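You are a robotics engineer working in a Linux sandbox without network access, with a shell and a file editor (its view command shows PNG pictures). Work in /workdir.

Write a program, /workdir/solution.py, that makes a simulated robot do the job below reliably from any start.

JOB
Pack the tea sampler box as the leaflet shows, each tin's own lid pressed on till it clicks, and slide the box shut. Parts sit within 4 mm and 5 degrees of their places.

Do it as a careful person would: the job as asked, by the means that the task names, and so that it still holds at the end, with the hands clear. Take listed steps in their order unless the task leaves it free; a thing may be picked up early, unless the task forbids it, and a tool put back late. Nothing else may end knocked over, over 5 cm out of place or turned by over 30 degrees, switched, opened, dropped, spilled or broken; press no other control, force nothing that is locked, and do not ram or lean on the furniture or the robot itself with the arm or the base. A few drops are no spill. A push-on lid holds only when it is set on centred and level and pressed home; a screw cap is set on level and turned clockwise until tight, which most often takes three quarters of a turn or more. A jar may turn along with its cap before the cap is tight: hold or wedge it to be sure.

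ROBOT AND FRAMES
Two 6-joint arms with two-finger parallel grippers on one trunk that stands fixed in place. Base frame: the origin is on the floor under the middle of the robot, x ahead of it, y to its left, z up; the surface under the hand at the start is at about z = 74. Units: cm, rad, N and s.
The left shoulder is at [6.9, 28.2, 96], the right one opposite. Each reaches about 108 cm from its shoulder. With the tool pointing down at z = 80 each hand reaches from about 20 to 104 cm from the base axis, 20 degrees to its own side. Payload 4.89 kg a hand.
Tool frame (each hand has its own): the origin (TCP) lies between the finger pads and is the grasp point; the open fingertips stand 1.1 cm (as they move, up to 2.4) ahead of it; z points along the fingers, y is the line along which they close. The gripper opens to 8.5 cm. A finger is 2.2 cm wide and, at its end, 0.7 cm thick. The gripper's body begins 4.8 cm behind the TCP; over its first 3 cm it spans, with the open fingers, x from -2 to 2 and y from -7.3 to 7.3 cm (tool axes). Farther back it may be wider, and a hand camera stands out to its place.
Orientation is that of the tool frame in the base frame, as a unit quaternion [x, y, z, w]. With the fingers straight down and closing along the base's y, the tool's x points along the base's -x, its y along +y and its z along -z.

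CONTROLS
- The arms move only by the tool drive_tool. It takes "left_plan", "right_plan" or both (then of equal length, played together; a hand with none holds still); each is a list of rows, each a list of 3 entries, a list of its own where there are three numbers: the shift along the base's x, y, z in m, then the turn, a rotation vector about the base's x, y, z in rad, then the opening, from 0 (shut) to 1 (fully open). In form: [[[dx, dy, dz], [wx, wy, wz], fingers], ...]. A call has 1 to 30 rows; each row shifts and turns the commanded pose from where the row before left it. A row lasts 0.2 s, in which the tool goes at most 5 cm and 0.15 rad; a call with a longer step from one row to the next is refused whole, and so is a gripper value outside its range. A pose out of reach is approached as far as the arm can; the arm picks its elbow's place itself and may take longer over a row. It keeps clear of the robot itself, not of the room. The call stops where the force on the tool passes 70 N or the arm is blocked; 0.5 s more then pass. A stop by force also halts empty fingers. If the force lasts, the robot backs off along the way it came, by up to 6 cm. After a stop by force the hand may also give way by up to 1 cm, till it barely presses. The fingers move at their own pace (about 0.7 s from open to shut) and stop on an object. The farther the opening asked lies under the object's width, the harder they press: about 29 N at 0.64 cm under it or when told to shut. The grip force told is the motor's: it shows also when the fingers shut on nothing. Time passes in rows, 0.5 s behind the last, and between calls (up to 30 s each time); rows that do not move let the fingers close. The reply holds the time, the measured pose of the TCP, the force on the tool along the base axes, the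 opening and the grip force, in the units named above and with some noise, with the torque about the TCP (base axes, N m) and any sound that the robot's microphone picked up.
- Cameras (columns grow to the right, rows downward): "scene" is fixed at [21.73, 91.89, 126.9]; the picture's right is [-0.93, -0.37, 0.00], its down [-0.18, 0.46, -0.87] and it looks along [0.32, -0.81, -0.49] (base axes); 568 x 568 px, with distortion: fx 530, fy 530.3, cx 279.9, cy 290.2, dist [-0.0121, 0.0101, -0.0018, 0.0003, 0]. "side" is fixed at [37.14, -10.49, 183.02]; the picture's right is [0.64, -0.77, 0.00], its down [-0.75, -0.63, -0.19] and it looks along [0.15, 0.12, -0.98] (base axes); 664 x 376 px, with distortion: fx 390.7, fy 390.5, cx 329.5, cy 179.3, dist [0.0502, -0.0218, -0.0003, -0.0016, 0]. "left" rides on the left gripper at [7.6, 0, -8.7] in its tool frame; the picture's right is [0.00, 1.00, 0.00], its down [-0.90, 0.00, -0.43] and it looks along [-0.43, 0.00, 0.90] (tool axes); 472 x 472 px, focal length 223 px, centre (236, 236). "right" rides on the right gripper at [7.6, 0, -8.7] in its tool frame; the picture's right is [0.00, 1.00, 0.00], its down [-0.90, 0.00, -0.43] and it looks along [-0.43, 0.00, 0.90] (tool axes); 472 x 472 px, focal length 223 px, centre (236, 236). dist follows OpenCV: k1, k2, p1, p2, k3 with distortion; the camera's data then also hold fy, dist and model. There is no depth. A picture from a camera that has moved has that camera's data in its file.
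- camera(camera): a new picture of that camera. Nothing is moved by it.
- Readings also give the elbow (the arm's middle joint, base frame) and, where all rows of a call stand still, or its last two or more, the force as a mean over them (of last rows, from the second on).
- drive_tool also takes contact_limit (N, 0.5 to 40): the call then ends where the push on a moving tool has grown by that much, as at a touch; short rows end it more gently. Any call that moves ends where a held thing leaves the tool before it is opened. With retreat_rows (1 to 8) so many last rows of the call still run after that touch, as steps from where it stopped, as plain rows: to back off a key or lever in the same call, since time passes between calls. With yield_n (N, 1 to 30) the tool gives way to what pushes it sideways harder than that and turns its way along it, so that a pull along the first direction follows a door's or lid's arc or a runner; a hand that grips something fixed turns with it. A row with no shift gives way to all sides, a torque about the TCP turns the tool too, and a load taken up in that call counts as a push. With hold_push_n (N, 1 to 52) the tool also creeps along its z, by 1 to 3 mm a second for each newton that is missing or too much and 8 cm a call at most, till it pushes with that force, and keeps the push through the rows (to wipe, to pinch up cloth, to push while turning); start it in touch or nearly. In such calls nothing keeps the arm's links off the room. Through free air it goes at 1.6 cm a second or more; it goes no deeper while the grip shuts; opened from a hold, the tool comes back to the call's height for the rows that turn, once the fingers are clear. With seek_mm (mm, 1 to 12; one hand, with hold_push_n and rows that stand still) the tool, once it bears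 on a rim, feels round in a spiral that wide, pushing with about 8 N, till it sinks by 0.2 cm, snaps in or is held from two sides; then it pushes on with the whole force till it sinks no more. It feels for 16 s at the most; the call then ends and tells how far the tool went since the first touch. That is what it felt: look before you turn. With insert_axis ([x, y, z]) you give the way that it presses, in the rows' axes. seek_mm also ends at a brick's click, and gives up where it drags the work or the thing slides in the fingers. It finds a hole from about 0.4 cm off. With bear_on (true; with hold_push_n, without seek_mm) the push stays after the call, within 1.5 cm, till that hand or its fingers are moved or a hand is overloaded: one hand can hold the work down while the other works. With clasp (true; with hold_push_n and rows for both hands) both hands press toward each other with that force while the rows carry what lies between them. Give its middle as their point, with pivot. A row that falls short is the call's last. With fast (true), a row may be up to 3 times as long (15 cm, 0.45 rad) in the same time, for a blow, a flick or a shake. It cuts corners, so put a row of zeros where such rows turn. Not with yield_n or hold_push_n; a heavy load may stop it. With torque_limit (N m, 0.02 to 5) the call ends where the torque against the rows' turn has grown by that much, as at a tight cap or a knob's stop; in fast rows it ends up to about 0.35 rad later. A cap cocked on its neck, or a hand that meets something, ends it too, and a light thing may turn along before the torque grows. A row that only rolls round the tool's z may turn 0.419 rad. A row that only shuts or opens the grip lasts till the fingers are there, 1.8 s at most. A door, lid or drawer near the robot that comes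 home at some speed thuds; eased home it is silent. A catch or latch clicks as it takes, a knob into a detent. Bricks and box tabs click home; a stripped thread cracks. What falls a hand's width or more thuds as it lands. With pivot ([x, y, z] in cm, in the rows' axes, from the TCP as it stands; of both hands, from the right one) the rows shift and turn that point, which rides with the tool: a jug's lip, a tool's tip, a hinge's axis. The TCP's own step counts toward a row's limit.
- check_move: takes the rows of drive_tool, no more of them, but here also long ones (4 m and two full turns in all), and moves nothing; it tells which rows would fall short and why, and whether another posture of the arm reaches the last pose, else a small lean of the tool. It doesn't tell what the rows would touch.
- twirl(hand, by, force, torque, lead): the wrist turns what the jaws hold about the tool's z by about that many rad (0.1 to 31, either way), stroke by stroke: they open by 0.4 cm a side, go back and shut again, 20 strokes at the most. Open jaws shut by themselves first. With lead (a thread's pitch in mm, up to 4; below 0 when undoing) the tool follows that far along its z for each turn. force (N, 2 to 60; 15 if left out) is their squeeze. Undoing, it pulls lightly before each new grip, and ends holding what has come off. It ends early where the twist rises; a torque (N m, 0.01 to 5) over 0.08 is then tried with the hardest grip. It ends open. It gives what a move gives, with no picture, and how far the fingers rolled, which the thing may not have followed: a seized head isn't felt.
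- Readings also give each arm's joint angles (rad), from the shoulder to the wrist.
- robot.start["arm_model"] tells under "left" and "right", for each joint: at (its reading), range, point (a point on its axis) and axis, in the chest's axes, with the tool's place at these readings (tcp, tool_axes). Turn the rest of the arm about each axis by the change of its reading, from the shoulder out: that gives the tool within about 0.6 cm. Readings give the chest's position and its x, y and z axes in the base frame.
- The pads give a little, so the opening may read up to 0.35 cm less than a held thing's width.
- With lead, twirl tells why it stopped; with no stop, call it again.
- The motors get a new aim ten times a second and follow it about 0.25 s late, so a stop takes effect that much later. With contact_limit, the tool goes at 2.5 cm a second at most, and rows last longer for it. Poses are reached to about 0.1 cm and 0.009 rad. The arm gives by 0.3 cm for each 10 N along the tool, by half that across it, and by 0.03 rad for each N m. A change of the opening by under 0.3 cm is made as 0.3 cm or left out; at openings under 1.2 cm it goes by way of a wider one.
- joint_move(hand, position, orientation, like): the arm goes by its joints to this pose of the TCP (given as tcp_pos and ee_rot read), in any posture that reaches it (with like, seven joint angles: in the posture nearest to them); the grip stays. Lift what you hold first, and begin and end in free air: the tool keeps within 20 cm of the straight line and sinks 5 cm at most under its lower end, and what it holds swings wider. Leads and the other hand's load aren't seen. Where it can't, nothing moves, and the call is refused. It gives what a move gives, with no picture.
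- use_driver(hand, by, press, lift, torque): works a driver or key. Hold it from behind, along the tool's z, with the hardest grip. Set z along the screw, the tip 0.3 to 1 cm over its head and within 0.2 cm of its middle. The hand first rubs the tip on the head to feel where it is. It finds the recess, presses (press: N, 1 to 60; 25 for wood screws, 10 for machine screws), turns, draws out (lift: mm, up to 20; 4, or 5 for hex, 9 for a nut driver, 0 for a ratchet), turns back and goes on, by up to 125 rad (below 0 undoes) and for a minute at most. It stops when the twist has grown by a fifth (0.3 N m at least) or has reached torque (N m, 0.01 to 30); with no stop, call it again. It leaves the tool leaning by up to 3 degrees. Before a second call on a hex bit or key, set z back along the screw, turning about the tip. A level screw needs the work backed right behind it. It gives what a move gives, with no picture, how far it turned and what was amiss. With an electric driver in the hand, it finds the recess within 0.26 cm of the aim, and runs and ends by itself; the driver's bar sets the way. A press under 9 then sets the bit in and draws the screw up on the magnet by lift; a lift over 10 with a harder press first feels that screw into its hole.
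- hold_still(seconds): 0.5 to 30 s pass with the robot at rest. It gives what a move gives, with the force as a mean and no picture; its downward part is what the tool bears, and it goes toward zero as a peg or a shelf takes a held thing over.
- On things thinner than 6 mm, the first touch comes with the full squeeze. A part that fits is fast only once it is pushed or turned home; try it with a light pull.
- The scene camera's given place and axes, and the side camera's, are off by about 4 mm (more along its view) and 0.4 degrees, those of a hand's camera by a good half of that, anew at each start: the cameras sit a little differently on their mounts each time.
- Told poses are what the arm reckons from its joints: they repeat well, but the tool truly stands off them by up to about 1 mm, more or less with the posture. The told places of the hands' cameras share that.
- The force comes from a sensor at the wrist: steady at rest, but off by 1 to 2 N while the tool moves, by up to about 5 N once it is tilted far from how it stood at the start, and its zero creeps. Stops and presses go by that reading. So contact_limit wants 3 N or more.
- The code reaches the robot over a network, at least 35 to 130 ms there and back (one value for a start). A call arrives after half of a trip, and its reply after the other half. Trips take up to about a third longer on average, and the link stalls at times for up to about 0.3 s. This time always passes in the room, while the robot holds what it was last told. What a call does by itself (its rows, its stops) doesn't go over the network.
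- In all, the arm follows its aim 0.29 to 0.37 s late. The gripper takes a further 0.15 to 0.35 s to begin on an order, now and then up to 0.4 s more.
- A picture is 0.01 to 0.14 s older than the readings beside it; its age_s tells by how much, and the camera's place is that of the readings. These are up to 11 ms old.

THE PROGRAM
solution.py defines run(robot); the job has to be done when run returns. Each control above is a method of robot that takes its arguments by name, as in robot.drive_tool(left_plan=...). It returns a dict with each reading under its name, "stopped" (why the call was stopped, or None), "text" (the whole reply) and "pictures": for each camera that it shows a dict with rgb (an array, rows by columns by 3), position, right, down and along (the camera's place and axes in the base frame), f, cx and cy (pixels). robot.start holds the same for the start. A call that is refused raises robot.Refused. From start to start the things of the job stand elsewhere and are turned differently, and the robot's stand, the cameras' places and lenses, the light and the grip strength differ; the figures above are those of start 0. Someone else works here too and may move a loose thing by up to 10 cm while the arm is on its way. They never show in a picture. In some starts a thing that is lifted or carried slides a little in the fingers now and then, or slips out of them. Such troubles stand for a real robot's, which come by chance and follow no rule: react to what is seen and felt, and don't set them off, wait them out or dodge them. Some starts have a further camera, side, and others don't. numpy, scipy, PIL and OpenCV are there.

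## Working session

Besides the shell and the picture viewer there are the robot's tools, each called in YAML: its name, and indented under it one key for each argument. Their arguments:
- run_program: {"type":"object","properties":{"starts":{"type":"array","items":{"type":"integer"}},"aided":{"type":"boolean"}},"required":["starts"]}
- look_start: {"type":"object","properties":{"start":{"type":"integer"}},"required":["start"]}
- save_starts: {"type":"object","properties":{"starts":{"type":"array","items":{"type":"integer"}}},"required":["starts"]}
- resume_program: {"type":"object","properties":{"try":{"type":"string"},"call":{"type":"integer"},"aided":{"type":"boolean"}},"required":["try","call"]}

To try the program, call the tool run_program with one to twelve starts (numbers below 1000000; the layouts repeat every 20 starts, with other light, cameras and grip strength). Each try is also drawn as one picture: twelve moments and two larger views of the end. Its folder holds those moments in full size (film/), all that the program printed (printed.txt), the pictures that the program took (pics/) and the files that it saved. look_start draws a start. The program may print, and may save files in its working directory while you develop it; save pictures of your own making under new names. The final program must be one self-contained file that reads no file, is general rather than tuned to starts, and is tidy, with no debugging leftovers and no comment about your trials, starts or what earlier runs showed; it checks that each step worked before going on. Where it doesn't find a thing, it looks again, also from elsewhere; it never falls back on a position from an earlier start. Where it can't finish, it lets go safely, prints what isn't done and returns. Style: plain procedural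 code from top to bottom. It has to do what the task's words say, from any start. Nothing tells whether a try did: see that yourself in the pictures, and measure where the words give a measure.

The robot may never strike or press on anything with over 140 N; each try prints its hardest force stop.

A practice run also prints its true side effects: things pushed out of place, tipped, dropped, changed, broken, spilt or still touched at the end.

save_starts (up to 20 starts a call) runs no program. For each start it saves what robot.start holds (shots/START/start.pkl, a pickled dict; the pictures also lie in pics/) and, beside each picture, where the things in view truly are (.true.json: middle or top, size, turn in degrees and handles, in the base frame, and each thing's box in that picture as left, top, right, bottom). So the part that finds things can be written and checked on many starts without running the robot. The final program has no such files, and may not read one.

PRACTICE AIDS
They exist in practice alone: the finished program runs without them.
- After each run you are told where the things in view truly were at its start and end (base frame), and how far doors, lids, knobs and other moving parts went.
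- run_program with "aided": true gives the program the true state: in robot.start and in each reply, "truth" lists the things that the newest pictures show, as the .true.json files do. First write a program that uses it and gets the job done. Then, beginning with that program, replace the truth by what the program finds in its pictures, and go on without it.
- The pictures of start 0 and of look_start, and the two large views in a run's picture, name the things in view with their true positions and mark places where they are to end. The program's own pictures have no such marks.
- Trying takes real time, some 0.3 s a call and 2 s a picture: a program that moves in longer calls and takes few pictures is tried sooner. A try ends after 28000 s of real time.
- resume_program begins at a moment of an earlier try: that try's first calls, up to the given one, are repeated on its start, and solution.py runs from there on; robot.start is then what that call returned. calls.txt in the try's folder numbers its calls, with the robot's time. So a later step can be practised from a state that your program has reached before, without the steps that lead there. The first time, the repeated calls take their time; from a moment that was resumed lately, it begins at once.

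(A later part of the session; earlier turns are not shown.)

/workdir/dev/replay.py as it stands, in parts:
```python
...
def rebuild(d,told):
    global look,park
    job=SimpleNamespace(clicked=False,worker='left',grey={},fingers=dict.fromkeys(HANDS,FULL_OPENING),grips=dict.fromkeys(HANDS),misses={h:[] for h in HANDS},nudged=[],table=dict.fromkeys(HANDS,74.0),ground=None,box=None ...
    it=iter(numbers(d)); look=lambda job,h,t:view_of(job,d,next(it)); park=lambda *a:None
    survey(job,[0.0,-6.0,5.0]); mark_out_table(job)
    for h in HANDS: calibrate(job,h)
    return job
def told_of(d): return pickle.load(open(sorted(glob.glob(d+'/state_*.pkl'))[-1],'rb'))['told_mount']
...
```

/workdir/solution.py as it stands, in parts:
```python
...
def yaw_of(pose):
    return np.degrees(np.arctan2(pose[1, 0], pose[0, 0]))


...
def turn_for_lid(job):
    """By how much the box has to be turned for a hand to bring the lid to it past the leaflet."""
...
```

View /workdir/v/a.png

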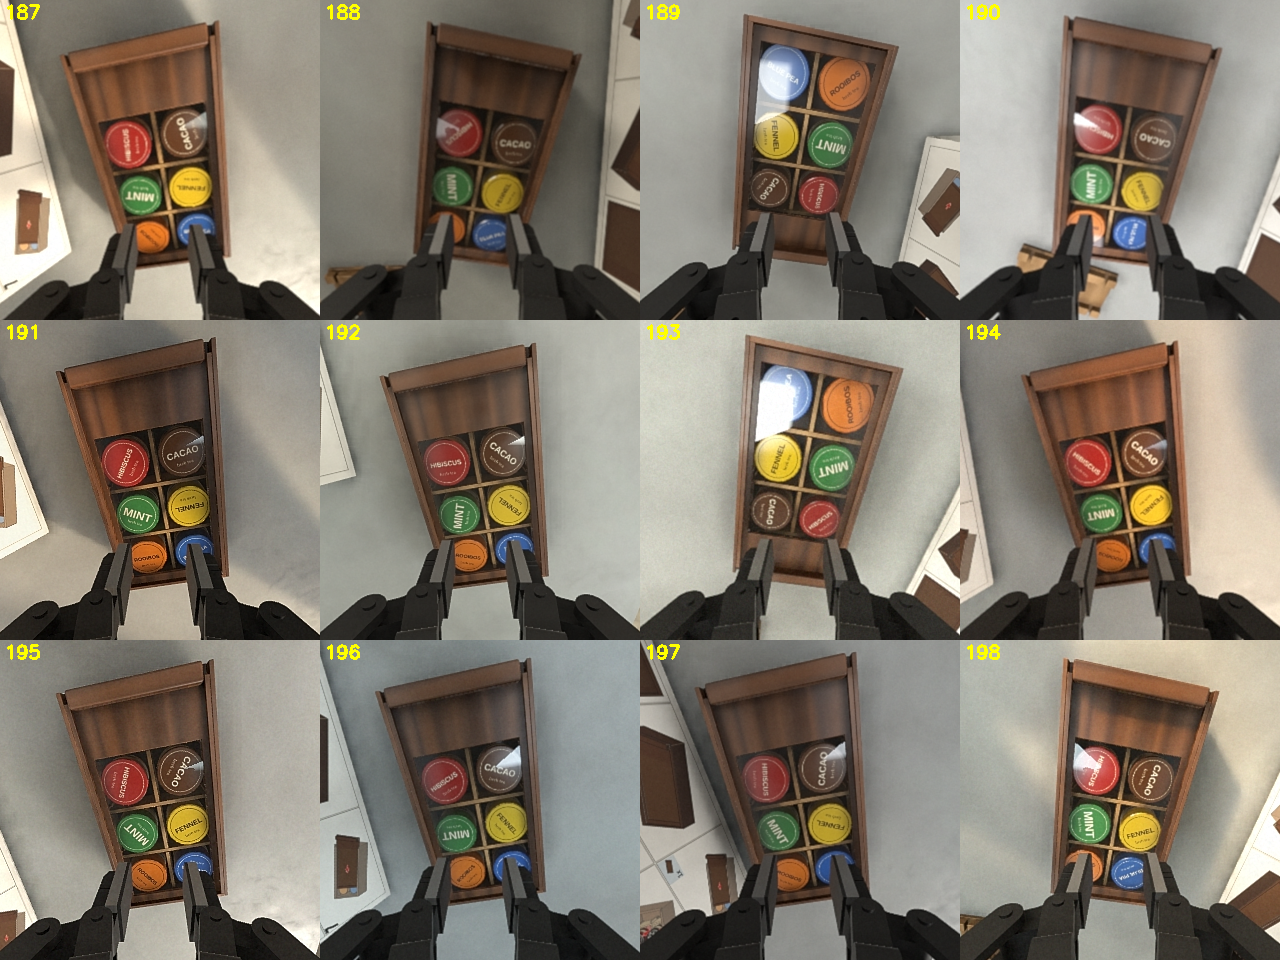

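```bash
cd /workdir && python3 - <<'EOF'
exec(open('/workdir/dev/replay.py').read())
job=rebuild('runs/098_start187',told_of('runs/068_start230'))
print('box yaw',round(yaw_of(job.box),1),'planned turn',turn_for_lid(job))
EOF
cat runs/093_start*/printed.txt runs/098_start*/printed.txt | sed -E 's/the fingers missed.*/missed/; s/the .* slipped out.*/slipped/' | sort | uniq -c; cmp solution.py solution_clean_v6.py && echo clean
```

```text
box yaw -73.1 planned turn -5
     24 The box is packed and shut.
      8 Trying again: missed
      9 Trying again: slipped
      1 Trying again: the cacao cap is not held as it should be.
clean
```

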